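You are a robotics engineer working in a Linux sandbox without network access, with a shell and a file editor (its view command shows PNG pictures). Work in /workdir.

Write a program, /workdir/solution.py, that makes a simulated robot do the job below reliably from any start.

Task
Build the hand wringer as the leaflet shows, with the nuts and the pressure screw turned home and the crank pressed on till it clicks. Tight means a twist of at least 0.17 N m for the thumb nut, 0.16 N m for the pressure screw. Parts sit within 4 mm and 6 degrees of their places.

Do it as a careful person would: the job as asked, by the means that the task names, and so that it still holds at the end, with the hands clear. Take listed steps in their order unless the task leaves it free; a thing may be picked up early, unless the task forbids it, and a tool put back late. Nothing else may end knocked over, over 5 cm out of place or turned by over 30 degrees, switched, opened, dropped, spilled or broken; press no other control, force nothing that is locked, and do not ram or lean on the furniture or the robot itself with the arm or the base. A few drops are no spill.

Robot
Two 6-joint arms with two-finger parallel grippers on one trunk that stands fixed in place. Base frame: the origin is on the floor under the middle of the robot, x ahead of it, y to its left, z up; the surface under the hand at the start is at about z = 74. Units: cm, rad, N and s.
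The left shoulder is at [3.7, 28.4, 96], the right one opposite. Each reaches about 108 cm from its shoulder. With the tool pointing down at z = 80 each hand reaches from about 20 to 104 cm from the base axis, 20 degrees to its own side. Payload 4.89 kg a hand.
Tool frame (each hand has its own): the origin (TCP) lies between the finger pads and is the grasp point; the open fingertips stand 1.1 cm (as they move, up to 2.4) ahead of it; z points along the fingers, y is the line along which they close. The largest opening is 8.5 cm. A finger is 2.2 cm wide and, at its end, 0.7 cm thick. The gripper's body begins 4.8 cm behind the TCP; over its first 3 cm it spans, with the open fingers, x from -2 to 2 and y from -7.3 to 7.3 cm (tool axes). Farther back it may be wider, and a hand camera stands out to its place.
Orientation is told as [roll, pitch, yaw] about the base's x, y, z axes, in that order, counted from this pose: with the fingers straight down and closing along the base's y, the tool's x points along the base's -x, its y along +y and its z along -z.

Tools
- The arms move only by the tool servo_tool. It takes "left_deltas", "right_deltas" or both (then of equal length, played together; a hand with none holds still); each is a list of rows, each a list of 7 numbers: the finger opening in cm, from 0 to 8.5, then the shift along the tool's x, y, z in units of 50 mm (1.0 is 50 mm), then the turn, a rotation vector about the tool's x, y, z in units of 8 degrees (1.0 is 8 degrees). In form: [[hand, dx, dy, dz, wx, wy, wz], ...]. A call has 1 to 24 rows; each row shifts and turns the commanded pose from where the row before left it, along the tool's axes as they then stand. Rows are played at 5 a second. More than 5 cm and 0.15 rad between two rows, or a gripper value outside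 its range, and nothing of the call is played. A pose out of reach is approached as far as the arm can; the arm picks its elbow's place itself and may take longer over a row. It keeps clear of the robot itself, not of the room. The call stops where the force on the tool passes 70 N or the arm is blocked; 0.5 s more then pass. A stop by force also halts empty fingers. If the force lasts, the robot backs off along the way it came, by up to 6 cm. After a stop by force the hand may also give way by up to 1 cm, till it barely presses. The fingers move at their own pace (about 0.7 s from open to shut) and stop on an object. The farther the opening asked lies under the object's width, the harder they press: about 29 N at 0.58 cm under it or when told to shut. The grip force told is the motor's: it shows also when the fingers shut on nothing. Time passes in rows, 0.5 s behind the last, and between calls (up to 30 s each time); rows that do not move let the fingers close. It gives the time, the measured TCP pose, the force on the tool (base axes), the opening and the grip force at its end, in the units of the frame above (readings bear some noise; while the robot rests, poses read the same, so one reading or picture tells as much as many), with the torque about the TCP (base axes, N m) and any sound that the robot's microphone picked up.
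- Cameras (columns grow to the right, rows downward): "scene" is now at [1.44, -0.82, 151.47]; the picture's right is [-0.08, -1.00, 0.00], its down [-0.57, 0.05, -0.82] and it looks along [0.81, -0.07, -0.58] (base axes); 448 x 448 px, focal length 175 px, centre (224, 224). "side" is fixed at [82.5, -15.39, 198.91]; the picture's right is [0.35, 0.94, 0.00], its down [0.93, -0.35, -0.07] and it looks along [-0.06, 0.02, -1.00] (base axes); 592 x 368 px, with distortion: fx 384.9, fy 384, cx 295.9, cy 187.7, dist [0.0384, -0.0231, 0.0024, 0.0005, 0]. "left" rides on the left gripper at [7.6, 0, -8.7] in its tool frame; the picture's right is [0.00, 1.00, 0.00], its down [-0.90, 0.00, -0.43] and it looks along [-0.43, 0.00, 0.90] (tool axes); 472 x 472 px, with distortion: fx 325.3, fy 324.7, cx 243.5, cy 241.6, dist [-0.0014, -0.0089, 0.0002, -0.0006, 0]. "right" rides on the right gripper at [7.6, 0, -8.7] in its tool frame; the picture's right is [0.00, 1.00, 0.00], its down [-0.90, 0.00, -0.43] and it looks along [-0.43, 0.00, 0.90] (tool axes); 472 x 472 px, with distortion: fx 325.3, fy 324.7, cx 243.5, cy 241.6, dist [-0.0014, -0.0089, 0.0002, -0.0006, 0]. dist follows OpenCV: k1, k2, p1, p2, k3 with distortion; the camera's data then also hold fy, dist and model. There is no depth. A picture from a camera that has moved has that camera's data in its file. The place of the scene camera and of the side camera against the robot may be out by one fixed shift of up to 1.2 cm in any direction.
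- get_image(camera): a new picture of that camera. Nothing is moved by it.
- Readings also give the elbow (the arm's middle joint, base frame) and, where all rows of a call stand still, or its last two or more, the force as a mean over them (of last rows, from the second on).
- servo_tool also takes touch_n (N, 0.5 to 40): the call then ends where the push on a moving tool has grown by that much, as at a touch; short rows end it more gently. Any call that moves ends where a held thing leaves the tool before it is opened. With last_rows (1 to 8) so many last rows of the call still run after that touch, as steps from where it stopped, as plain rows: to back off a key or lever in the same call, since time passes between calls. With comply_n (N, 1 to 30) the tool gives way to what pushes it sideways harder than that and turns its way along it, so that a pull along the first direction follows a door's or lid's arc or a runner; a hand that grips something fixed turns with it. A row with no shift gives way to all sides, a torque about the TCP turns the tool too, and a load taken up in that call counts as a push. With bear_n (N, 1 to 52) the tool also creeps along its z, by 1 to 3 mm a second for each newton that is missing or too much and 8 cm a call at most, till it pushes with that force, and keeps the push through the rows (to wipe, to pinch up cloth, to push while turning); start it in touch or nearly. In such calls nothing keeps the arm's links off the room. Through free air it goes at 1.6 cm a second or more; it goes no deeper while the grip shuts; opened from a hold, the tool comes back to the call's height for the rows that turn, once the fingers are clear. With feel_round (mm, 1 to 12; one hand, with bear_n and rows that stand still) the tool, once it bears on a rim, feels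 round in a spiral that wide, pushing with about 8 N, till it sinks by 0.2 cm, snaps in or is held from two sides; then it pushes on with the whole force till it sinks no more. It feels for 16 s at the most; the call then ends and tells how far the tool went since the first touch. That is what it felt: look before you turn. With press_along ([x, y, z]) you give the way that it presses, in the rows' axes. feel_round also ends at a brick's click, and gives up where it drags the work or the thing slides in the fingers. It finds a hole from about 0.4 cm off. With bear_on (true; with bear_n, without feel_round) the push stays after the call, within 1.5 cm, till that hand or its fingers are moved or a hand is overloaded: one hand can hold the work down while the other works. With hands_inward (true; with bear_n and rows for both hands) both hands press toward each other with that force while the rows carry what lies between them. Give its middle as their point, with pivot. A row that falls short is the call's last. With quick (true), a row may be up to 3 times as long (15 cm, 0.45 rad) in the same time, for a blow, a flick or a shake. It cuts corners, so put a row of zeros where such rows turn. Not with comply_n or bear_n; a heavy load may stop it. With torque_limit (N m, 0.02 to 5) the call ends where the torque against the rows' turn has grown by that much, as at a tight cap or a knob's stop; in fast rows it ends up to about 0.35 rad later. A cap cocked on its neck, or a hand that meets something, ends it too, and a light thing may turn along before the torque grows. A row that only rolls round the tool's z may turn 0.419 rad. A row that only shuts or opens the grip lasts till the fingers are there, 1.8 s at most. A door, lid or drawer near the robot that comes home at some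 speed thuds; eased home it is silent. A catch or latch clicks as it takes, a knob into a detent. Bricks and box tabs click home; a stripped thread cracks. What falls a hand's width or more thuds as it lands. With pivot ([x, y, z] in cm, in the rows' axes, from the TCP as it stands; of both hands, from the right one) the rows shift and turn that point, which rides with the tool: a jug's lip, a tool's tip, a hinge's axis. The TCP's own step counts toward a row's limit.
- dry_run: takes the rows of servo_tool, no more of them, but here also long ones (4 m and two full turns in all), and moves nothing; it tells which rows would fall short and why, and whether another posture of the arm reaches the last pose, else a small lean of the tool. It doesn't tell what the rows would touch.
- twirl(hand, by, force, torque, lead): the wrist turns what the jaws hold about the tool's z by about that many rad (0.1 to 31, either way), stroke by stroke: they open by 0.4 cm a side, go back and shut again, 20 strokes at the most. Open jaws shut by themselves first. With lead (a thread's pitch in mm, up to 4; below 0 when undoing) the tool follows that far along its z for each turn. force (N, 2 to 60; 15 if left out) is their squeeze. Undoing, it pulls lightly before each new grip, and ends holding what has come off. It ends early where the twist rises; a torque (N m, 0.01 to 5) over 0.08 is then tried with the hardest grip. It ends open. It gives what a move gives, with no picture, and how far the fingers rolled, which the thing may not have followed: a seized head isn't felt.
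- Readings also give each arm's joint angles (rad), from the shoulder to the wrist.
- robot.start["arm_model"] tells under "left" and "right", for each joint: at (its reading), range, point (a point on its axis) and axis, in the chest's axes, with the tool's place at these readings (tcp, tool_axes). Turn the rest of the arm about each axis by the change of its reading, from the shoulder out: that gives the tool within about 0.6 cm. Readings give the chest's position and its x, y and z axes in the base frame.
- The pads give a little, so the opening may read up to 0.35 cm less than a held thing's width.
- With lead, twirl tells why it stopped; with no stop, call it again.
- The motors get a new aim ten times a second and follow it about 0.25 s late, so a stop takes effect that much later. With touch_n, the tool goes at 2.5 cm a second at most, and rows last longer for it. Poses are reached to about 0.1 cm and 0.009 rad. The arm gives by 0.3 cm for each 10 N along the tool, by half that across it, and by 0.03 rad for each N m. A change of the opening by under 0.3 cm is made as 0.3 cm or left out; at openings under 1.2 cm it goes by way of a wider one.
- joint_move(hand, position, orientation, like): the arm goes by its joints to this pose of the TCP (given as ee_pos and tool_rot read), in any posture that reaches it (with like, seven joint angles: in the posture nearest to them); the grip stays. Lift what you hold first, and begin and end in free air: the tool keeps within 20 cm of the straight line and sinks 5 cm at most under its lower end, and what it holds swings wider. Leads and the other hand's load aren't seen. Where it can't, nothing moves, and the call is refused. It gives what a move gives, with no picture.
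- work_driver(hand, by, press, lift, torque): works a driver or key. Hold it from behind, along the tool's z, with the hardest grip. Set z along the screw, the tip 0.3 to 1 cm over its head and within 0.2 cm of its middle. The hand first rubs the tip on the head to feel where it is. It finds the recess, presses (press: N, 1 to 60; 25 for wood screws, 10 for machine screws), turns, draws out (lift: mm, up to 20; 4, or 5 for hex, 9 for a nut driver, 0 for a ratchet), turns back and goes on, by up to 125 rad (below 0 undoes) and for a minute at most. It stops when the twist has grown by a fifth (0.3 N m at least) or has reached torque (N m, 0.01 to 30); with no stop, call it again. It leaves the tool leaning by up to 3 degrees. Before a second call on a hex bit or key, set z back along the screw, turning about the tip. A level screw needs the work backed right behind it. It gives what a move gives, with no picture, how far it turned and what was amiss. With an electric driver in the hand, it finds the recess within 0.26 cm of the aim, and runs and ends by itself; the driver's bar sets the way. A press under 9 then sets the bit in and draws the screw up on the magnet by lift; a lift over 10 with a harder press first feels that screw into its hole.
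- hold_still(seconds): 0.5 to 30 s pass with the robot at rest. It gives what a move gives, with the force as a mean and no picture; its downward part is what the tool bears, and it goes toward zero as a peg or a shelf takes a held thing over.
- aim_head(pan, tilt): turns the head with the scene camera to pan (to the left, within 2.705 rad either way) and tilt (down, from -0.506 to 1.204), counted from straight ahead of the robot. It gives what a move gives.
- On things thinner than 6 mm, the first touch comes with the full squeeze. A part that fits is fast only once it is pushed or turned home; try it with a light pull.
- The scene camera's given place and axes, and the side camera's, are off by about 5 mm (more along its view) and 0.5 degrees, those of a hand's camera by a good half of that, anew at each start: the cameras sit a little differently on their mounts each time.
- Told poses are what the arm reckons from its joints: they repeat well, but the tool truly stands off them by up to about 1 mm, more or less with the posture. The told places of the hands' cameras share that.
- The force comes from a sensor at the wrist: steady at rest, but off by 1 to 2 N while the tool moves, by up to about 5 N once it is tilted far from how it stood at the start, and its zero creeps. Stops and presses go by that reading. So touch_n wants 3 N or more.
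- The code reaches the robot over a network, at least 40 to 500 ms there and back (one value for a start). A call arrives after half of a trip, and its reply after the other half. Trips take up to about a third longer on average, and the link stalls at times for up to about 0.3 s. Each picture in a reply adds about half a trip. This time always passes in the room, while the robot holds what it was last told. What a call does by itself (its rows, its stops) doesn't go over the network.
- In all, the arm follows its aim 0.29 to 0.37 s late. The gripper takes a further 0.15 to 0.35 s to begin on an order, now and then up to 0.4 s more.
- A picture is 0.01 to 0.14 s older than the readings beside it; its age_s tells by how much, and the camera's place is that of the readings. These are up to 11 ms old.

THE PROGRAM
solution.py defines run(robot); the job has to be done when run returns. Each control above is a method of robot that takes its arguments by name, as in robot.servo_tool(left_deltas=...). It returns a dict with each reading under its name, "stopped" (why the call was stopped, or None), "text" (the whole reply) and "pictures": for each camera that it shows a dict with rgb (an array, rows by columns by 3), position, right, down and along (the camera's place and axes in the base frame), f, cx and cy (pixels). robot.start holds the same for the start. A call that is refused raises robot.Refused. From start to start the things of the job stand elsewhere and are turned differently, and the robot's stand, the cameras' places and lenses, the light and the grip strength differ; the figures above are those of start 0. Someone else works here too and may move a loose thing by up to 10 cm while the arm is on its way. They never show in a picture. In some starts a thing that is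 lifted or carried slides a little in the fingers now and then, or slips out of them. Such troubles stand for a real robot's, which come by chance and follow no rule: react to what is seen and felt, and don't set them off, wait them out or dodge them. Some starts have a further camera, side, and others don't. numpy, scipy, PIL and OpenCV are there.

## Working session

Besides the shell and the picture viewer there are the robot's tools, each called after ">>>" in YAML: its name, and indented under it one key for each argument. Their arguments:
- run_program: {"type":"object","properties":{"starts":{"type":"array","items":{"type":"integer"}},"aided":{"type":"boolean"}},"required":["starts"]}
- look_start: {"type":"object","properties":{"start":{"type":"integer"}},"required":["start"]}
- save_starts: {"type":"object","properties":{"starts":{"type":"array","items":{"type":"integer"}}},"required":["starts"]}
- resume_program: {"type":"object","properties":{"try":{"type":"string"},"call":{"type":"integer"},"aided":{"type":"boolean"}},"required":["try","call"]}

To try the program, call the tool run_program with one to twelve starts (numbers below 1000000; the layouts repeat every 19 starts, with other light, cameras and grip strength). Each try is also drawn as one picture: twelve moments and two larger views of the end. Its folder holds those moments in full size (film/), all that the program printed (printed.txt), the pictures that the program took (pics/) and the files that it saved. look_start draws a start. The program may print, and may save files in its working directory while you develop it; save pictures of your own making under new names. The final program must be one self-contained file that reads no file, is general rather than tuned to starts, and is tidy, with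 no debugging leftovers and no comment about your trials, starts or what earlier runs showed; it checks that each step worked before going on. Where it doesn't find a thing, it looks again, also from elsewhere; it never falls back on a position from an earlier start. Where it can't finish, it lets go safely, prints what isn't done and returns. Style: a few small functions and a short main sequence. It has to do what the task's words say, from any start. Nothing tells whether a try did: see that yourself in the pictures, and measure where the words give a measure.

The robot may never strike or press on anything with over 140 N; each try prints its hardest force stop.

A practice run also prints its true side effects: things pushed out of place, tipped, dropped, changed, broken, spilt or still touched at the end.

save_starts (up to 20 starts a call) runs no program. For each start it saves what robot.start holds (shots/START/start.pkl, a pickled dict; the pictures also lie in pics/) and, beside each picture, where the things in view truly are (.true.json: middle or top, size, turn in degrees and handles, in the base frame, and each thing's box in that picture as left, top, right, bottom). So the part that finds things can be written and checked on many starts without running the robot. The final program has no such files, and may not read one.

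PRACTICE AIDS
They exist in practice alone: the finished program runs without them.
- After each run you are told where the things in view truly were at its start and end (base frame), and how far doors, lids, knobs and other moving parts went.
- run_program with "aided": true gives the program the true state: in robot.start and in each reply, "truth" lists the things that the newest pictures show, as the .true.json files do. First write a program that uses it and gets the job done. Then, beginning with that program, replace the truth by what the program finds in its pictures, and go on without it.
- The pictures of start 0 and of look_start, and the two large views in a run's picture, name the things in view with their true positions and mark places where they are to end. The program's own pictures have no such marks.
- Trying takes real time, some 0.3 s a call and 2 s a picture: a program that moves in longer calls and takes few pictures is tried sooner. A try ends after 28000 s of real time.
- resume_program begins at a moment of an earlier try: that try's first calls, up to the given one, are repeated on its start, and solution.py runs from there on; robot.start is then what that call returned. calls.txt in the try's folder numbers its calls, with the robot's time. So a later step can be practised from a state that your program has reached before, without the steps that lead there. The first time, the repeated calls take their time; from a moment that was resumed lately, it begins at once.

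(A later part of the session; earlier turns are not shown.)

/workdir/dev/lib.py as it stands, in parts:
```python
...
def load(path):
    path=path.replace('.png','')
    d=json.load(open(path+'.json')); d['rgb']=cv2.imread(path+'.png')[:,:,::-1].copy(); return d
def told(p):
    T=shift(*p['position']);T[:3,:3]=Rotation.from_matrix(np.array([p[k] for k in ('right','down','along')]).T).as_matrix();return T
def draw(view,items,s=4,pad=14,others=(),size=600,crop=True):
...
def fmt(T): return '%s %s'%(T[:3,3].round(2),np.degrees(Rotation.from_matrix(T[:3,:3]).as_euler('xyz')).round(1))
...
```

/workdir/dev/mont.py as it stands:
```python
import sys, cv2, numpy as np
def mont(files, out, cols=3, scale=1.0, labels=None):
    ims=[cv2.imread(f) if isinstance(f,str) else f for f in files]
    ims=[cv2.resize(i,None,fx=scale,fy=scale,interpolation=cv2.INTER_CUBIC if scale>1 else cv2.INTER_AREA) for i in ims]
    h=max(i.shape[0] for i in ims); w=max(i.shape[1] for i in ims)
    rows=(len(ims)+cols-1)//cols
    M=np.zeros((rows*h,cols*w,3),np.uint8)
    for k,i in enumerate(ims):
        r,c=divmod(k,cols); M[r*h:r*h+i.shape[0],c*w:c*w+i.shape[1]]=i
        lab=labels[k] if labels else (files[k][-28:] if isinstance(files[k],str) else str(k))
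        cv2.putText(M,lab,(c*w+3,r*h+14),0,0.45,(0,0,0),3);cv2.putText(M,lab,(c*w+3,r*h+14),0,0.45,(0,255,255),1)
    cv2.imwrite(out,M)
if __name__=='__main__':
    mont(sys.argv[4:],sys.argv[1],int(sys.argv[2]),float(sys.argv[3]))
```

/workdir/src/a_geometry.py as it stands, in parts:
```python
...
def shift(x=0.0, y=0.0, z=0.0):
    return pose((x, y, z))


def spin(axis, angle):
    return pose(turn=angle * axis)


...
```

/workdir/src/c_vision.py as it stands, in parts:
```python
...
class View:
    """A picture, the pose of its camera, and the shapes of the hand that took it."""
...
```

```bash
cd /workdir; cat src/f_handling.py dev/lib.py
```

```text
# ---------------------------------------------------------------- picking up and putting down

class Thing:
    """A part on the bench. Once it is fitted, `seat` is its pose in the frame's axes."""

    def __init__(self, kind, T):
        self.kind, self.shape, self.pose, self.seat = kind, kind.shape, T, None


class Bench:
    """What is known of the table and the things on it."""

    def __init__(self, robot):
        self.robot, self.table, self.things, self.fixtures, self.frame = robot, 74.0, [], [], None
        self.hands = [Hand(self, "left"), Hand(self, "right")]

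    def place_of(self, thing):
        return thing.pose if thing.seat is None else self.frame.pose @ thing.seat

    def obstacles(self, *but):
        return self.fixtures + [(t.shape, self.place_of(t)) for t in self.things if t not in but]


class Grip:
    """One way to take a part that lies at T: `tool` is the pose of the tool in the part's axes."""

    def __init__(self, hand, T, pinch, flip, lean):
        point, axis, self.width = pinch
        point, across = apply(T, point), flip * T[:3, :3] @ axis
        tips = max(point[2] - 0.8, hand.bench.table + 0.12)
        tool = shift(*point[:2], tips + 0.8 * np.cos(lean) + 1.1 * abs(np.sin(lean)))
        tool[:3, :3] = np.array([unit(np.cross(across, Z)), across, unit(Z - across[2] * across)]).T
        self.hand, self.lean, self.wide = hand, lean, min(8.5, self.width + 1.4)
        self.tool = inv(T) @ tool @ spin(Y, lean) @ DOWN @ shift(z=0.8 - fingertip(self.width))


LEANS = (0, 0.2, -0.2, 0.4, -0.4, 0.6, -0.6, 0.8, -0.8)


def strain(hand, T):
    """How awkward a pose is for the arm."""
    posture = Posture(hand.side, T)
    if not posture.sound:
        return np.inf
    return max(0, posture.stretch - 74) / 6 + max(0, abs(posture.roll) - 1.7) + 0.05 * abs(posture.roll)


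def can_pass(hand, poses, opening, obstacles, need):
    return all(hand.room(T, opening, [], obstacles, need + 0.1) > need
               and apply(T, hand_shape(round(opening, 1)).corners)[:, 2].min() > hand.bench.table for T in poses)


def plan_carry(bench, thing, goals, entry):
    """The handiest grip that takes the thing up where it lies and in to one of the goals from `entry` (a shift)."""
    options = []
    for hand, pinch, flip, lean in itertools.product(bench.hands, thing.kind.pinches, (1, -1), LEANS):
        if abs(thing.pose[2, :3] @ pinch[1]) > 0.3:
            continue
        grip = Grip(hand, thing.pose, pinch, flip, lean)
        take = thing.pose @ grip.tool
        cost = (abs(lean) + 0.1 * np.linalg.norm(pinch[0] - thing.kind.pinches[0][0])
                + strain(hand, take) + strain(hand, raised(take, 6)))
        for goal in goals if cost < np.inf else ():
            put = goal @ grip.tool
            if put[2, 2] < -0.45:
                options.append((cost + np.arccos(-put[2, 2] * 0.999) + strain(hand, put)
                                + strain(hand, shift(*entry) @ put), grip, goal))
    options = sorted((o for o in options if o[0] < np.inf), key=lambda o: o[0])
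    around, others = bench.obstacles(), bench.obstacles(thing)

    @functools.lru_cache(maxsize=None)
    def takes(grip, need):
        take = thing.pose @ grip.tool
        return can_pass(grip.hand, [take, raised(take, 2), raised(take, 5)], grip.wide, around, need)

    for need in 0.3, 0.05:
        for _, grip, goal in options:
            way = [shift(*share * entry) @ goal @ grip.tool for share in np.linspace(0, 1, 5)]
            if takes(grip, need) and can_pass(grip.hand, way, grip.width + 0.6, others, need):
                return grip, goal
    return None


ON_TABLE = np.array([0.3, 0.3, 0.03, 0.002, 0.002, 0.06])
IN_HAND = np.array([0.2, 0.04, 0.2, 0.01, 0.04, 0.015])


def sight(bench, thing, view, spread):
    """Fits a thing that should be near its last known pose."""
    T = bench.place_of(thing)
    spread = np.array(spread) * np.r_[[1] * 5, min(1, 4 / thing.shape.radius)]
    fit = Fit([(view, thing.shape)], T, shift(*T[:3, 3]), spread, bench.obstacles(thing))
    note("sight", thing.kind.name, fit.step.round(3), round(fit.score, 2), round(fit.evidence), fmt(fit.pose))  # dev
    show(thing.kind.name, view, [(thing.shape, fit.pose)], others=view.blockers)  # dev
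    return fit


def sight_held(hand, view):
    """Finds how the held thing now sits between the fingers."""
    pads = view.tool @ shift(z=fingertip(view.opening) - 0.8)
    fit = Fit([(view, hand.held.shape)], view.tool @ hand.hold, pads, IN_HAND)
    note("held", hand.held.kind.name, fit.step.round(3), round(fit.score, 2), round(fit.evidence))  # dev
    show("held", view, [(hand.held.shape, fit.pose)])  # dev
    if fit.score > 0.3:
        hand.hold = inv(view.tool) @ fit.pose
    hand.held.pose = view.tool @ hand.hold
    return fit


def pick(bench, thing, grip):
    hand = grip.hand
    hand.travel(hand.within_reach(raised(thing.pose @ grip.tool, 5 + 0.5 * thing.shape.radius)), 8.5)
    thing.pose = sight(bench, thing, hand.look(), ON_TABLE).pose
    take = thing.pose @ grip.tool
    hand.play(line(hand.aim, raised(take, 3), 2), grip.wide)
    if hand.move(take, 0.5, touch_n=6):
        raise Trouble(f"the fingers touched something on the way to the {thing.kind.name}")
    opening = hand.grip(grip.width - 1.0)
    if abs(opening - grip.width + 0.15) > 0.45:
        raise Trouble(f"the fingers missed the {thing.kind.name}")
    hand.held, hand.hold = thing, inv(hand.pose) @ thing.pose
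    hand.move(raised(hand.aim, 4), 1.0)


def let_go(hand, rise, extra=0.7):
    thing, hand.held = hand.held, None
    thing.pose = hand.pose @ hand.hold
    hand.grip(hand.reading("opening") + extra)
    hand.move(raised(hand.aim, rise), 1.5)


def hover(bench, hand, seat, height):
    """Holds the part over its seat and looks at both. Gives the tool's pose with the part in the seat."""
    hand.travel(raised(bench.frame.pose @ seat @ inv(hand.hold), height))
    view = hand.look()
    sight_held(hand, view)
    frame = sight(bench, bench.frame, view, [0.12, 0.12, 0.08, 0.002, 0.002, 0.015])
    return frame.pose @ seat @ inv(hand.hold)
"loads src/*.py into this namespace + dev helpers"
import glob,json,sys,pickle,time,os
sys.path.insert(0,'/workdir/dev')
for _f in sorted(glob.glob('/workdir/src/*.py')): exec(compile(open(_f).read(),_f,'exec'))
from mont import mont
def load(path):
    path=path.replace('.png','')
    d=json.load(open(path+'.json')); d['rgb']=cv2.imread(path+'.png')[:,:,::-1].copy(); return d
def told(p):
    T=shift(*p['position']);T[:3,:3]=Rotation.from_matrix(np.array([p[k] for k in ('right','down','along')]).T).as_matrix();return T
def draw(view,items,s=4,pad=14,others=(),size=600,crop=True):
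    "items: [(shape,T)]"
    uvs=[view.project(apply(T,sh.points[[k for k in view.edges(sh,T,others) if sh.length[k]>0]])).reshape(-1,2) for sh,T in items]
    uv=np.vstack(uvs) if uvs else np.zeros((0,2))
    H,W=view.rgb.shape[:2]
    lo,hi=(np.maximum(uv.min(0)-pad,0).astype(int),np.minimum(uv.max(0)+pad,(W-1,H-1)).astype(int)) if crop and len(uv) else (np.zeros(2,int),np.array((W,H)))
    s=min(s,size/max(hi-lo))
    im=cv2.resize(view.rgb[lo[1]:hi[1],lo[0]:hi[0],::-1].astype(np.uint8),None,fx=s,fy=s,interpolation=cv2.INTER_CUBIC)
    for uv,c in zip(uvs,[(255,0,255),(255,255,0),(0,0,255),(0,255,0),(255,0,0)]*9):
        for p in (uv-lo+.5)*s-.5: cv2.circle(im,tuple(np.round(p*8).astype(int)),5,c,-1,cv2.LINE_AA,3)
    return cv2.rotate(im,cv2.ROTATE_180)
def at(x,y,z,deg): return pose((x,y,z),(0,0,np.radians(deg)))
def fmt(T): return '%s %s'%(T[:3,3].round(2),np.degrees(Rotation.from_matrix(T[:3,:3]).as_euler('xyz')).round(1))
LOG=None
def note(*a):
    global LOG
    if LOG is None: LOG=open('log.txt' if 'runs' in os.getcwd() else os.devnull,'a')
    print(*a,file=LOG,flush=True)
def log(hand,n,options):
    r=hand.reply;e=hand.pose[:3,3]-hand.aim[:3,3]
    note('  %6.1f %s %d rows %s at %s err %s F %s T %s open %.2f/%.2f grip %.0f %s %s'%(r['time_s'],hand.name[0],n,options or '',hand.pose[:3,3].round(2),e.round(2),hand.reading('wrist_force'),hand.reading('torque'),hand.reading('opening'),hand.opening,hand.reading('grasp_force'),(r['stopped'] or '')[:75],
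       {k:v for k,v in r.items() if k not in ('text','pictures','truth','stopped','time_s','arm_model') and not k.startswith(('left_','right_','chest','head','left j','right j'))} or ''))
VIEWS=[0]
def log_view(hand,view):
    VIEWS[0]+=1;view.number=VIEWS[0]
    os.makedirs('views',exist_ok=True)
    pickle.dump(dict(rgb=view.rgb.astype(np.uint8),f=view.focal[0],fy=view.focal[1],cx=view.middle[0],cy=view.middle[1],dist=view.dist,pose=view.pose,tool=view.tool,opening=view.opening,hand=hand.name,mount=hand.mount),open('views/%03d.pk'%view.number,'wb'))
    note('  view',view.number,hand.name,'tool-vs-reading',(inv(hand.pose)@view.tool)[:3,3].round(3),turn_of(inv(hand.pose)@view.tool).round(4))
def load_view(path):
    d=pickle.load(open(path,'rb'));v=View(d,d['pose'],[(hand_shape(round(d['opening'],1),False),d['tool'])]);v.tool,v.opening,v.hand,v.number=d['tool'],d['opening'],d['hand'],int(path[-6:-3]);return v
def show(name,view,items,**kw):
    os.makedirs('over',exist_ok=True);cv2.imwrite('over/%03d_%s.jpg'%(view.number,name),draw(view,items,**kw))
def ortho(view,T,xs,ys,ppc=60,grid=True):
    "rectify plane z=0 of T; grid every cm"
    x=np.arange(xs[0],xs[1],1/ppc);y=np.arange(ys[1],ys[0],-1/ppc)
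    P=np.stack([*np.meshgrid(x,y),np.zeros((len(y),len(x)))],-1)
    im=cv2.remap(view.rgb,view.project(apply(T,P)).astype(np.float32),None,cv2.INTER_CUBIC).clip(0,255).astype(np.uint8)[:,:,::-1].copy()
    if grid:
        for a in np.arange(np.ceil(xs[0]*2)/2,xs[1],.5):
            for b in np.arange(np.ceil(ys[0]*2)/2,ys[1],.5):
                cv2.circle(im,(int(round((a-xs[0])*ppc)),int(round((ys[1]-b)*ppc))),2 if a%1==0 and b%1==0 else 1,(0,0,255) if a==0 or b==0 else (255,255,0),-1)
    return im
```

```bash
cd /workdir; cat dev/exp/common.py; echo ------; cat solution.py; cat dev/lg.sh dev/mont.py; ls runs/022_start1 runs/022_start1/film runs/022_start1/over runs/022_start1/pics | head -80
```

```text
exec(open('/workdir/dev/lib.py').read())
import traceback
def cradle_at(T): return (Shape([box((-7,7),(-6.3,6.3),(0,0.8))]+mirrored([box((5,6.4),(-6.3,6.3),(0,2.6))],0),step=0.5),T)
def start1(bench):
    L=[(FRAME,68.55,2.4,0,-88.3),(PAN,48.76,-28.84,0,5.9),(BRONZE,43.43,-18.86,0,-105.4),(BRONZE,46.48,15.31,0,-82.8),(TOP,43.28,-11.91,0,-108.6),(TOP,42.19,4.14,0,-88.8),
       (MIDDLE,50.35,-10.49,0,-164.6),(MIDDLE,49.49,9.36,0,-81.2),(BOARD,56.86,-36.69,0,-.6),(BOARD,64,-49,0,4),(CUP,83.38,-35.7,0,0),(PUCK,72.21,-27.96,0,0),(NUT,55.43,2.59,0,0),(NUT,39.71,14.53,0,0),
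       (DRIVE_ROLLER,57.8,22,2.67,0),(TOP_ROLLER,57.8,29.06,2.67,0),(BRIDGE,57.18,38.79,0,.7),(SPRING,59.66,54.55,0,139.3)]
    bench.things=[Thing(k,at(x,y,74+z,d)) for k,x,y,z,d in L]
    bench.frame=bench.things[0]
    bench.fixtures=[cradle_at(at(57.8,25.5,74,0))]
def save(bench,tag):
    d=dict(things=[(t.kind.name,t.pose,t.seat) for t in bench.things],mounts=[h.mount for h in bench.hands],told=[h.told_mount for h in bench.hands],table=bench.table,fixtures=bench.fixtures and [T for s,T in bench.fixtures],
           hands=[(h.aim,h.opening,bench.things.index(h.held) if h.held else None,h.hold) for h in bench.hands])
    pickle.dump(d,open('state_%s.pk'%tag,'wb'));note('=== saved',tag,'time',max(h.reply['time_s'] for h in bench.hands));print('saved',tag,max(h.reply['time_s'] for h in bench.hands))
def restore(robot,path):
    d=pickle.load(open(path,'rb'));K={k.name:k for k in globals().values() if isinstance(k,Kind)}
    robot.start.setdefault('pictures',{})
    for h in ('left','right'):
        if h not in robot.start['pictures']: robot.start['pictures'][h]=robot.get_image(camera=h)['pictures'][h]
    b=Bench(robot)
    for n,T,s in d['things']:
        b.things.append(Thing(K[n],T));b.things[-1].seat=s
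    b.frame=b.things[0];b.table=d['table'];b.fixtures=[cradle_at(T) for T in d['fixtures']]
    for h,m,t,(aim,o,k,hold) in zip(b.hands,d['mounts'],d['told'],d['hands']):
        h.mount,h.told_mount,h.aim,h.opening,h.hold=m,t,aim,o,hold;h.held=None if k is None else b.things[k]
    return b
def park(hand): hand.travel(pose((42,58*hand.side,110),hand.side*0.3*Z)@DOWN)
def loose(bench,kind): return [t for t in bench.things if t.kind is kind and t.seat is None]
def truth(bench,name):
    note('TRUTH',[ (o['centre'],o['yaw'],o['tilt']) for o in bench.robot.get_image(camera='side')['truth'] if o['name']==name])
def put(bench,kind,seat,drop,entry,k=0):
    t=loose(bench,kind)[k];note('=====',kind.name)
    rel=raised(seat,drop)
    goals=[bench.frame.pose@rel@spin(Z,2*PI*k/kind.turns) for k in range(kind.turns)]
    t0=time.time();grip,goal=plan_carry(bench,t,goals,entry);hand=grip.hand
    note('plan',hand.name,grip.lean,fmt(grip.tool),round(time.time()-t0,2))
    rel=inv(bench.frame.pose)@goal
    for h in bench.hands:
        if h is not hand and h.aim[1,3]*h.side<50: park(h)
    pick(bench,t,grip)
    sight_held(hand,hand.look())
    T=hover(bench,hand,rel,entry+2)
    approach(hand,raised(T,entry))
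    s=hand.move(raised(T,0.6),0.4,touch_n=5) or (drop==0 and hand.move(raised(T,-0.3),0.12,touch_n=4))
    note('stop',s,'at',(hand.pose[:3,3]-T[:3,3]).round(2))
    return t,hand,T,raised(rel,-drop)
def finish(bench,t,hand,seat,rise):
    let_go(hand,rise);t.seat=seat
    hand.move(raised(hand.aim,3),opening=8.5)
    sight(bench,t,hand.look(),[.1,.1,.3,.02,.02,.02])
def press(hand,goal,way=-Z,limit=35,near=0.3):
    idle=hand.reading('wrist_force')@way
    def short(): return (goal[:3,3]-hand.pose[:3,3])@way
    for k in range(14):
        before=short()
        s=hand.move(shift(*way*(max(before,0)+0.25 if k==0 else np.clip(before,0,0.2)+0.2))@hand.aim,0.4,touch_n=limit)
        force=idle-hand.reading('wrist_force')@way
        note('   press short',round(short(),2),'force',round(force,1))
        if s or force>limit or (short()<near and before-short()<0.07): break
    hand.move(hand.pose)
    return short()
def put(bench,kind,seat,drop,entry,k=0,limit=30):
    t=loose(bench,kind)[k];note('=====',kind.name)
    goals=[bench.frame.pose@raised(seat,drop)@spin(Z,2*PI*k/kind.turns) for k in range(kind.turns)]
    grip,goal=plan_carry(bench,t,goals,entry);hand=grip.hand
    note('plan',hand.name,grip.lean,fmt(grip.tool))
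    rel=inv(bench.frame.pose)@goal
    for h in bench.hands:
        if h is not hand and h.aim[1,3]*h.side<50: park(h)
    pick(bench,t,grip)
    T=hover(bench,hand,rel,entry+1.5)
    hand.move(raised(T,entry),1.5)
    s=hand.move(raised(T,0.6),0.3,touch_n=4) or hand.move(raised(T,-0.3),0.12,touch_n=4)
    note('stop',bool(s),'at',(hand.pose[:3,3]-T[:3,3]).round(2))
    return t,hand,T,raised(rel,-drop)
def push_home(bench,t,seat,drop):
    opts=[]
    for hand,flip,lean in itertools.product(bench.hands,(0,PI),(-.8,.8)):
        g=Grip(hand,t.kind.grips[0],flip,lean);T=bench.frame.pose@seat@g.tool
        P=[raised(T,h) for h in np.linspace(0,drop+8,8)]
        c=strain(hand,P[0])+strain(hand,P[-1])+(hand.aim[1,3]*hand.side>50)
        if c<np.inf and can_pass(hand,P,g.wide,bench.obstacles(t),0.1): opts.append((c,g))
    g=min(opts,key=lambda o:o[0])[1];hand=g.hand;note('regrip',hand.name,g.lean)
    for h in bench.hands:
        if h is not hand and h.aim[1,3]*h.side<50: park(h)
    hand.travel(raised(bench.frame.pose@seat@g.tool,14),g.wide)
    v=hand.look();F=sight(bench,bench.frame,v,[0.12, 0.12, 0.08, 0.002, 0.002, 0.015]).pose
    sight(bench,t,v,[.05,.05,.5,.005,.005,.005])
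    T=F@seat@g.tool
    hand.move(raised(T,drop),0.5,touch_n=6);hand.grip(g.width-1)
    press(hand,T);hand.grip(g.wide);t.seat=seat
    sight(bench,t,hand.look(),[.05,.05,.5,.005,.005,.005])
    hand.move(raised(T,14),2,touch_n=8)
def poke(point,yaw,lean):
    "tool pose whose lowest shut fingertip edge is at the point"
    return pose(point,yaw*Z)@spin(Y,lean)@DOWN@shift(-1.1*np.sign(lean),0,-fingertip(0))
def push_home(bench,t,seat,drop):
    opts=[];top=t.shape.high[2]-0.19*(t.kind is not TOP)
    for hand,yaw,lean in itertools.product(bench.hands,(0,PI),(-.87,.87)):
        G=poke((0,0,top),yaw,lean);G=shift(x=-.3*np.sign(G[0,2]))@G
        T=bench.frame.pose@seat@G
        P=[raised(T,h) for h in np.linspace(0,drop+3,8)]
        c=strain(hand,P[0])+strain(hand,P[-1])+(hand.aim[1,3]*hand.side>50)
        ok=c<np.inf and can_pass(hand,P,0,bench.obstacles(t),0.0)
        note('  opt',hand.name,yaw,lean,round(c,2),ok,[round(hand.room(p,0,[],bench.obstacles(t)),2) for p in P])
        if ok: opts.append((c,hand,G))
    _,hand,G=min(opts,key=lambda o:o[0])
    for h in bench.hands:
        if h is not hand and h.aim[1,3]*h.side<50: park(h)
    hand.travel(raised(bench.frame.pose@seat@G,drop+3),0)
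    v=hand.look();F=sight(bench,bench.frame,v,[0.12, 0.12, 0.08, 0.002, 0.002, 0.015]).pose
    sight(bench,t,v,[.05,.05,.5,.005,.005,.005])
    T=F@seat@G
    hand.move(raised(T,drop+1),1)
    press(hand,T,limit=40);t.seat=seat
    hand.move(raised(hand.aim,2),1)
    sight(bench,t,hand.look(),[.05,.05,.5,.005,.005,.005])
    hand.move(raised(T,drop+3),2,touch_n=8)

def poke(point,yaw,lean):
    return pose(point,yaw*Z)@spin(Y,lean)@DOWN@shift(1.1*np.sign(lean),0,-fingertip(0))
def press(hand,goal,way=-Z,limit=50,near=0.3,home=True):
    idle=hand.reading('wrist_force')
    def short(): return (goal[:3,3]-hand.pose[:3,3])@way
    for k in range(40):
        before=short();step=np.clip(before,0.3,1.0)
        s=hand.play([shift(*way*step*q)@hand.aim for q in (.5,1)])
        f=hand.reading('wrist_force')-idle;force=-f@way
        note('   press short',round(short(),2),'force',f.round(1))
        if s or force>limit or (short()<near and (not home or (before-short()<0.1 and force>8))): break
    hand.move(hand.pose)
    return short()
def push_home(bench,t,seat,drop,vertical=False):
    opts=[];top=t.shape.high[2]-0.19*(t.kind is not TOP)
    for hand,yaw,lean in itertools.product(bench.hands,(PI/2,-PI/2) if vertical else (0,PI),(0,) if vertical else (-1.0,1.0)):
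        G=poke((0,0,top),yaw,lean);G=shift(x=.9*np.sign(lean)*np.cos(yaw))@G
        T=bench.frame.pose@seat@G
        P=[raised(T,h) for h in np.linspace(0,drop+3,8)]
        c=strain(hand,P[0])+strain(hand,P[-1])+(hand.aim[1,3]*hand.side>50)
        ok=c<np.inf and can_pass(hand,P,0,bench.obstacles(t),0.0)
        note('  opt',hand.name,round(yaw),lean,round(c,2),ok,round(min(hand.room(p,0,[],bench.obstacles(t)) for p in P),2))
        if ok: opts.append((c,hand,G))
    _,hand,G=min(opts,key=lambda o:o[0])
    for h in bench.hands:
        if h is not hand and h.aim[1,3]*h.side<50: park(h)
    hand.travel(raised(bench.frame.pose@seat@G,drop+2),0)
    v=hand.look();F=sight(bench,bench.frame,v,[0.12, 0.12, 0.08, 0.002, 0.002, 0.015]).pose
    T=F@seat@G
    hand.move(raised(T,drop+.5),1)
    left=press(hand,T,home=not vertical);t.seat=raised(seat,left)
    hand.move(raised(T,drop+3),2,touch_n=8)
    truth(bench,t.kind.name)
def bearing(b,kind,seat):
    drop=18.58-seat[2,3]
    t,hand,T,seat=put(b,kind,seat,drop,2.2)
    let_go(hand,4);t.seat=raised(seat,drop)
    mid=min(drop,18.58+t.shape.high[2]-18.0)
    push_home(b,t,raised(seat,drop-mid),mid,True)
    push_home(b,t,seat,drop-mid)
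def plain(b,kind,seat,entry):
    t,hand,T,seat=put(b,kind,seat,0,entry)
    assert press(hand,T,limit=12)<1
    finish(b,t,hand,seat,entry);truth(b,kind.name)
def nut(b,seat):
    IN_HAND[4]=.01
    t,h,T,seat=put(b,NUT,raised(seat,.7),0,2.2)
    rolled=0
    for k in range(3):
        h.reply=r=b.robot.twirl(hand=h.name,by=31,lead=1,torque=.25);rolled+=r['fingers rolled']
        note('twirl',r['stopped'],rolled,r['time_s'],(h.pose[:3,3]-T[:3,3]).round(2),h.reading('tool_rot'),h.reading('torque'))
        if r['stopped']: break
    h.aim=h.pose;h.opening=float(h.reading('opening'));h.held=None;t.seat=raised(seat,-.7)
    h.move(raised(h.aim,4),1);h.grip(8.5);sight(b,t,h.look(),[.1,.1,.3,.005,.005,.005])
    IN_HAND[4]=.04
def put(bench,kind,seat,drop,entry,k=0):
    t=loose(bench,kind)[k];note('=====',kind.name)
    goals=[bench.frame.pose@raised(seat,drop)@S for S in kind.alike]
    grip,goal=plan_carry(bench,t,goals,entry*Z);hand=grip.hand
    note('plan',hand.name,grip.lean,fmt(t.pose@grip.tool),fmt(goal@grip.tool))
    rel=inv(bench.frame.pose)@goal
    for h in bench.hands:
        if h is not hand and h.aim[1,3]*h.side<50: park(h)
    pick(bench,t,grip)
    T=hover(bench,hand,rel,entry+1.5)
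    hand.move(raised(T,entry),1.5)
    s=hand.move(raised(T,0.6),0.3,touch_n=4) or hand.move(raised(T,-0.3),0.12,touch_n=4)
    note('stop',bool(s),'at',(hand.pose[:3,3]-T[:3,3]).round(2))
    return t,hand,T,raised(rel,-drop)
def screw_at(): 
    T=np.array([[0.794, -0.0, 0.607, 51.05], [0.607, -0.0, -0.794, -16.766], [0.0, 1.0, 0.0, 74.871], [0.0, 0.0, 0.0, 1.0]]);T[:3,:3]=Rotation.from_matrix(T[:3,:3]).as_matrix();return T
def screw_at(): return at(51.02,-16.72,74.87,38)@spin(X,PI/2)@shift(z=-.27)
def board(b,s):
    for th in .24,.28,.32:
        seat=shift(0,s*(6.2+2.1-.15),8.3)@spin(X,-s*th)@shift(y=-s*2.1)
        if plan_carry(b,loose(b,BOARD)[0],[b.frame.pose@seat@S for S in BOARD.alike],1.8*Z): break
    note('tilt',th)
    t,h,T,seat=put(b,BOARD,seat,0,1.8)
    assert h.pose[2,3]-T[2,3]<.35
    t.seat=shift(0,s*6.2,8.25);h.held=None;h.grip(5.0);h.move(h.aim@shift(z=-4),1);h.grip(6);sight(b,t,h.look(),[.1,.1,.3,.05,.02,.02]);truth(b,'feed board')
def board(b,s):
    t=loose(b,BOARD)[0];note('===== board')
    for th in .24,.28,.32:
        seat=shift(0,s*(6.2+2.1-.15),8.3)@spin(X,-s*th)@shift(y=-s*2.1)
        p=plan_carry(b,t,[b.frame.pose@seat@S for S in BOARD.alike],1.8*Z)
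        if p: break
    grip,goal=p;h=grip.hand;rel=inv(b.frame.pose)@goal;note('plan',th,h.name,grip.lean,fmt(goal@grip.tool))
    pick(b,t,grip)
    off=shift(0,s*2,0)
    T=hover(b,h,off@rel,3);T=shift(*-b.frame.pose[:3,1]*s*2)@T
    h.move(raised(T,1.8),1)
    s2=h.move(raised(T,-0.3),0.15,touch_n=4);note('stop',bool(s2),'at',(h.pose[:3,3]-T[:3,3]).round(2));truth(b,'feed board')
    assert h.pose[2,3]-T[2,3]<.35
    t.seat=shift(0,s*6.2,8.25);h.held=None;h.grip(5.0);h.move(h.aim@shift(z=-4),1);h.grip(6);sight(b,t,h.look(),[.1,.1,.3,.05,.02,.02]);truth(b,'feed board')
------
exec(open('/workdir/dev/exp/common.py').read())
def screw(b):
    IN_HAND[:]=[0.06, 0.04, 0.06, 0.01, 0.015, 0.05]
    t,h,T,seat=put(b,SCREW,shift(z=20.2),0,2.0)
    for dx in .3,-.3:
        if h.pose[2,3]-T[2,3]<.7: break
        d=unit(T[:3,0]*(1,1,0))*dx
        h.move(raised(h.aim,1));h.move(shift(*d)@raised(T,1.8));s=h.move(shift(*d)@raised(T,-.2),.15,touch_n=4);note('again',dx,bool(s),(h.pose[:3,3]-T[:3,3]).round(2))
    v=h.look();sight_held(h,v)
    assert h.pose[2,3]-T[2,3]<.7
    t.pose=h.pose@h.hold;h.held=None;h.grip(2);h.move(h.aim@shift(z=-4),1);h.grip(6.6);t.seat=inv(b.frame.pose)@t.pose
    f=sight(b,t,h.look(),[.1,.1,.2,.05,.05,.1]);t.seat=inv(b.frame.pose)@f.pose
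    assert f.score>.3
    yaw=yaw_of(f.pose)
    opts=[pose(apply(f.pose,(0,0,5.2)),(yaw+q)*Z)@DOWN@shift(z=0.6-fingertip(5)) for q in (PI/2,-PI/2)]
    G=min(opts,key=lambda G:Posture(h.side,G).roll if Posture(h.side,G).sound else 9)
    h.travel(raised(G,3),6.6);f=sight(b,t,h.look(),[.1,.1,.2,.05,.05,.1]);h.move(G,.5,touch_n=5);print(h.grip(4))
    z0=h.pose[2,3]
    for k in range(18):
        for j in range(2):
            s=h.play([h.aim@spin(Z,PI/2*q/12)@shift(z=.1*q/12) for q in range(1,13)],torque_limit=.12)
            note('wind',k,j,round(h.pose[2,3]-z0,2),h.reading('tool_rot')[2],h.reading('wrist_force'),h.reading('torque'),h.reading('opening'),s)
            if s or abs(h.reading('torque')[2])>.1: break
        else:
            h.grip(6.4);h.play([h.aim@spin(Z,-PI*q/8) for q in range(1,9)])
            if k%3==2:
                t.seat=raised(t.seat,-.6);f=sight(b,t,h.look(),[.05,.05,.5,.005,.005,.1]);t.seat=inv(b.frame.pose)@f.pose
            h.grip(4);continue
        break
    for k in range(25):
        h.play([h.aim@spin(Z,.04)]*3);note('tight',h.reading('tool_rot')[2],h.reading('torque'),h.reading('opening'))
        if abs(h.reading('torque')[2])>.25: break
    h.grip(6.6);h.move(raised(h.aim,3),1);f=sight(b,t,h.look(),[.05,.05,.5,.005,.005,.3]);t.seat=inv(b.frame.pose)@f.pose
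def crank(b):
    t=loose(b,CRANK)[0];note('=====crank')
    for x in 15.3,15.8,16.3:
        p=plan_carry(b,t,[b.frame.pose@shift(x,0,8.8)@S for S in [spin(X,-.9)]],b.frame.pose[:3,0]*(18-x))
        if p: break
    grip,goal=p;h=grip.hand;rel=inv(b.frame.pose)@goal;note('plan',x,h.name,grip.lean,fmt(rel),fmt(goal@grip.tool))
    pick(b,t,grip);out=b.frame.pose[:3,0]
    h.travel(shift(*out*(18.3-x))@goal@inv(h.hold));v=h.look();sight_held(h,v)
    f=Fit([(v,FRAME.shape)],b.frame.pose,b.frame.pose,[0.12, 0.12, 0.08, 0.002, 0.002, 0.004],b.obstacles(b.frame)+[(t.shape,t.pose)]);note('frame',f.step.round(3),f.score,f.evidence)
    show('crankhover',v,[(t.shape,t.pose),(DRIVE_ROLLER.shape,f.pose@shift(z=8.8)),(FRAME.shape,f.pose)],crop=False,size=900)
    T=f.pose@rel@inv(h.hold)
    h.move(shift(*out*(17.8-x))@T,1);s=h.move(T,.15,touch_n=4);note('touch',bool(s),'origin x',x+(h.pose[:3,3]-T[:3,3])@out)
    for k in range(12):
        h.play([shift(*-out*.25)@h.aim]*3);note('push',round(x+(h.pose[:3,3]-T[:3,3])@out,2),h.reading('wrist_force'),h.reading('torque'),h.reading('opening'),h.reply.get('heard'))
        if h.reply.get('heard') or h.reading('wrist_force')@out>32: break
    h.move(h.pose);h.held=None;h.grip(1.8);truth(b,'crank handle');h.move(h.aim@shift(z=-6),1);h.grip(8.5)
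    for k in range(3):
        print([(o['name'],o['centre'],o['yaw'],o['tilt']) for o in b.robot.get_image(camera='right')['truth'] if o['name'][:5] in('crank','drive')]);b.robot.hold_still(seconds=3)
def run(robot):
    b=restore(robot,'/workdir/runs/018_start1/state_12.pk')
    b.things+=[Thing(SCREW,screw_at()),Thing(CRANK,at(64.6,-16.02,75.09,18.2)@spin(X,-PI/2))]
    try:
        b.things[-2].seat=shift(z=18.43);crank(b);save(b,'15')
    except Exception:
        traceback.print_exc(file=sys.stdout)
#!/bin/bash
# lg.sh run from-pattern nth lines : compact log
awk -v p="$2" -v n="$3" '$0~p{c++} c>=n' /workdir/runs/$1_*/log.txt | grep -v "  view" | sed 's/ rows//; s/err \[[^]]*\]//; s/{.touch_n.: /t/; s/  */ /g; s/stopped in row/STOP/; s/(right hand): //; s/(left hand): //; s/the force on the tool changed.*/touch/' | cut -c1-${5:-150} | head -${4:-60}
import sys, cv2, numpy as np
def mont(files, out, cols=3, scale=1.0, labels=None):
    ims=[cv2.imread(f) if isinstance(f,str) else f for f in files]
    ims=[cv2.resize(i,None,fx=scale,fy=scale,interpolation=cv2.INTER_CUBIC if scale>1 else cv2.INTER_AREA) for i in ims]
    h=max(i.shape[0] for i in ims); w=max(i.shape[1] for i in ims)
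    rows=(len(ims)+cols-1)//cols
    M=np.zeros((rows*h,cols*w,3),np.uint8)
    for k,i in enumerate(ims):
        r,c=divmod(k,cols); M[r*h:r*h+i.shape[0],c*w:c*w+i.shape[1]]=i
        lab=labels[k] if labels else (files[k][-28:] if isinstance(files[k],str) else str(k))
        cv2.putText(M,lab,(c*w+3,r*h+14),0,0.45,(0,0,0),3);cv2.putText(M,lab,(c*w+3,r*h+14),0,0.45,(0,255,255),1)
    cv2.imwrite(out,M)
if __name__=='__main__':
    mont(sys.argv[4:],sys.argv[1],int(sys.argv[2]),float(sys.argv[3]))
runs/022_start1:
calls.txt
film
film.png
log.txt
over
pics
printed.txt
solution.py
state_15.pk
views

runs/022_start1/film:
00_1525s.png
01_1525s.png
02_1525s.png
03_1525s.png
04_1525s.png
05_1525s.png
06_1582s.png
07_1582s.png
08_1582s.png
09_1582s.png
10_1582s.png
11_1582s.png

runs/022_start1/over:
001_crank.jpg
002_crankhover.jpg
002_held.jpg

runs/022_start1/pics:
551_right.json
551_right.png
552_left.json
552_left.png
555_right.json
555_right.png
563_right.json
563_right.png
572_side.json
572_side.png
575_right.json
575_right.png
577_right.json
577_right.png
579_right.json
579_right.png
```

View /workdir/runs/022_start1/film.png

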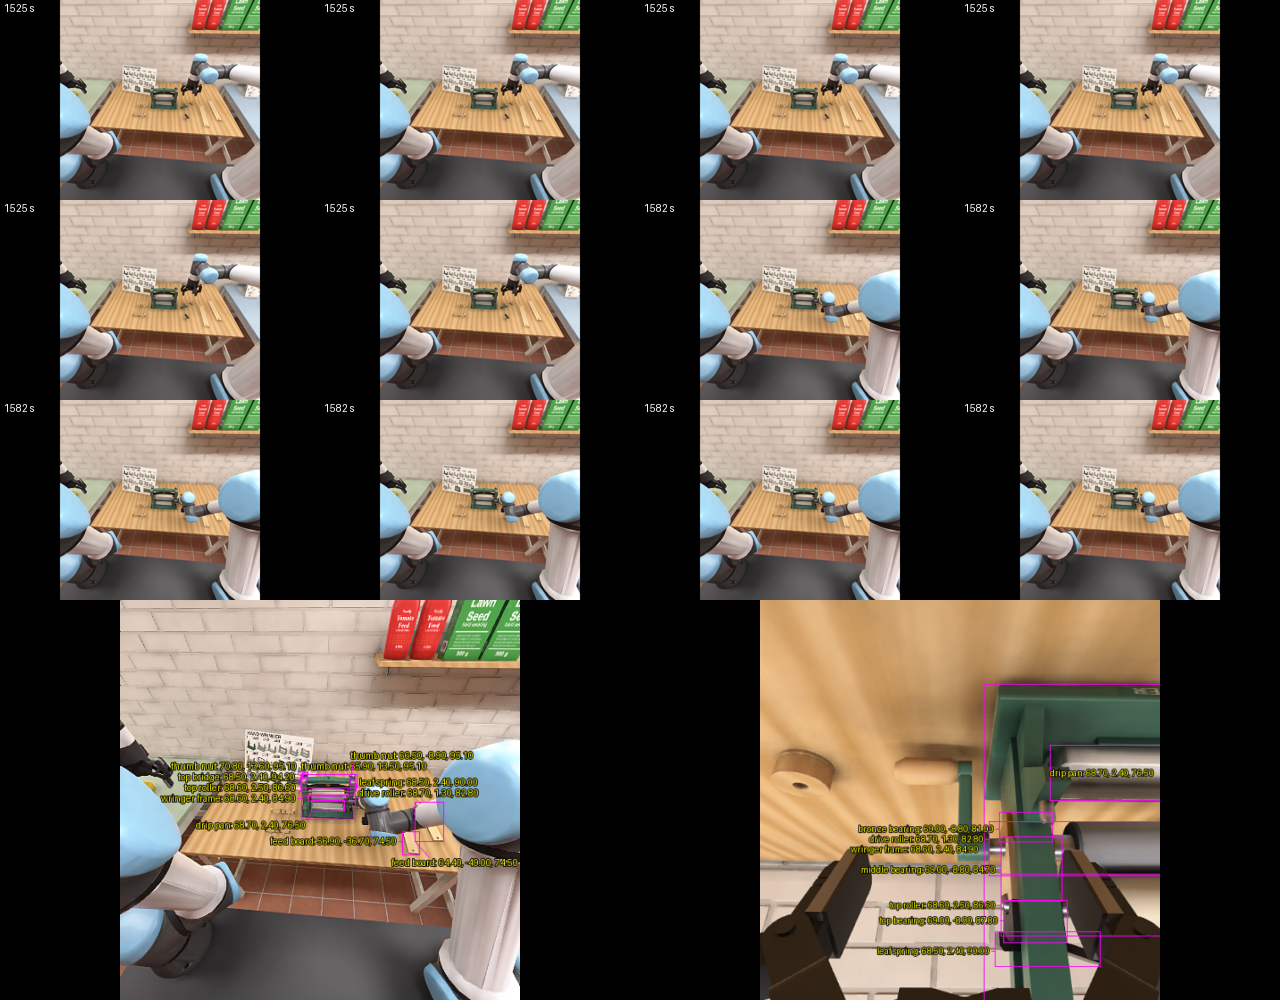

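```bash
cd /workdir; cat > dev/tmp/c1.py <<'E'
exec(open('/workdir/dev/lib.py').read())
d=pickle.load(open('runs/022_start1/state_15.pk','rb'))
F=d['things'][0][1]
ims=[]
for n in ('575','579'):
    p=load('runs/022_start1/pics/%s_right'%n)
    cam=told(p)@inv(d['told'][1])@d['mounts'][1]
    v=View(p,cam)
    best=max((Fit([(v,CRANK.shape)],F@shift(15.35,0,8.8)@spin(X,a),F@shift(15.35,0,8.8),[.15,.05,.05,.1,.01,.01],[(FRAME.shape,F)]) for a in np.arange(-1.2,1.3,.2)),key=lambda f:f.score)
    print(n,fmt(inv(F)@best.pose),best.score)
    ims.append(draw(v,[(CRANK.shape,best.pose)],crop=False))
mont(ims,'dev/tmp/m.png',2)
E
python3 dev/tmp/c1.py; cat runs/022_start1/printed.txt | cut -c1-300 | tail -20
```

```text
575 [15.49 -0.02  8.72] [-6.8 -0.2 -0.2] 0.5199049913950485
579 [15.49 -0.02  8.72] [-6.7 -0.2 -0.2] 0.5072928474011649
[('drive roller', [68.7, 1.3, 82.8], 2.0, 90)]
[('drive roller', [68.7, 1.3, 82.8], 2.0, 90)]
[('drive roller', [68.7, 1.3, 82.8], 2.0, 90)]
saved 15 1569.4
```

View /workdir/dev/tmp/m.png

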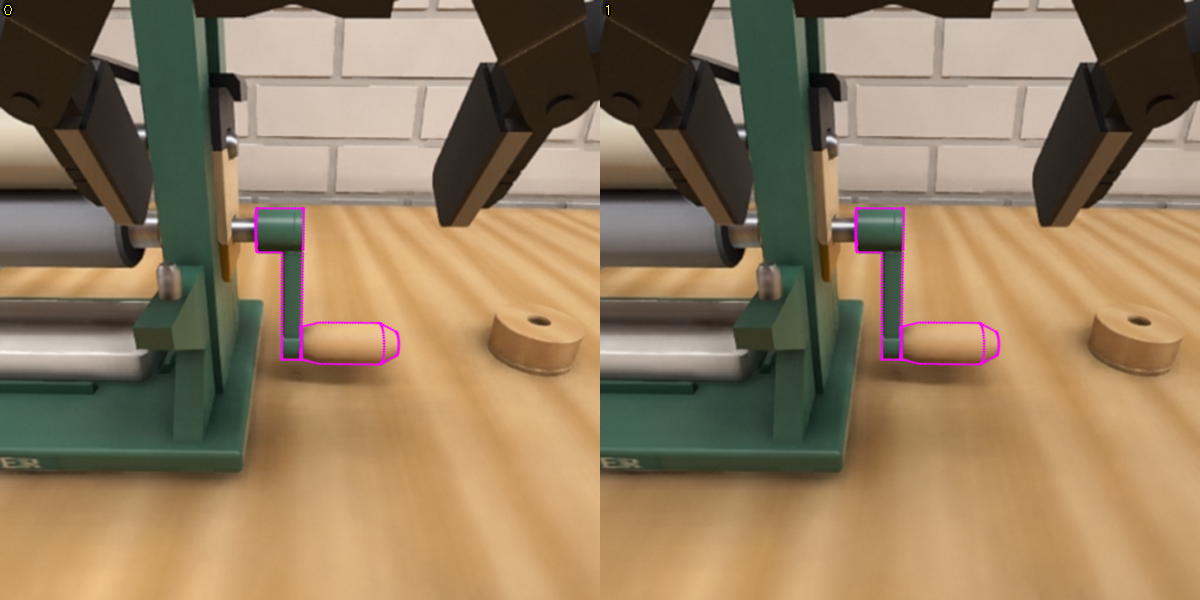

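```bash
cd /workdir; ls shots/0 shots/0/pics; python3 - <<'E'
import sys;sys.path.insert(0,'dev')
from mont import mont
import cv2,glob
ims=[]
for n in range(19):
    im=cv2.imread(glob.glob('shots/%d/pics/*scene.png'%n)[0]); ims.append(im[110:350,40:420])
mont(ims,'dev/tmp/m.png',4,1.15,[str(n) for n in range(19)])
E
```

```text
shots/0:
pics
start.pkl

shots/0/pics:
000_left.json
000_left.png
000_left.true.json
000_right.json
000_right.png
000_right.true.json
000_scene.json
000_scene.png
000_scene.true.json
000_side.json
000_side.png
000_side.true.json
```

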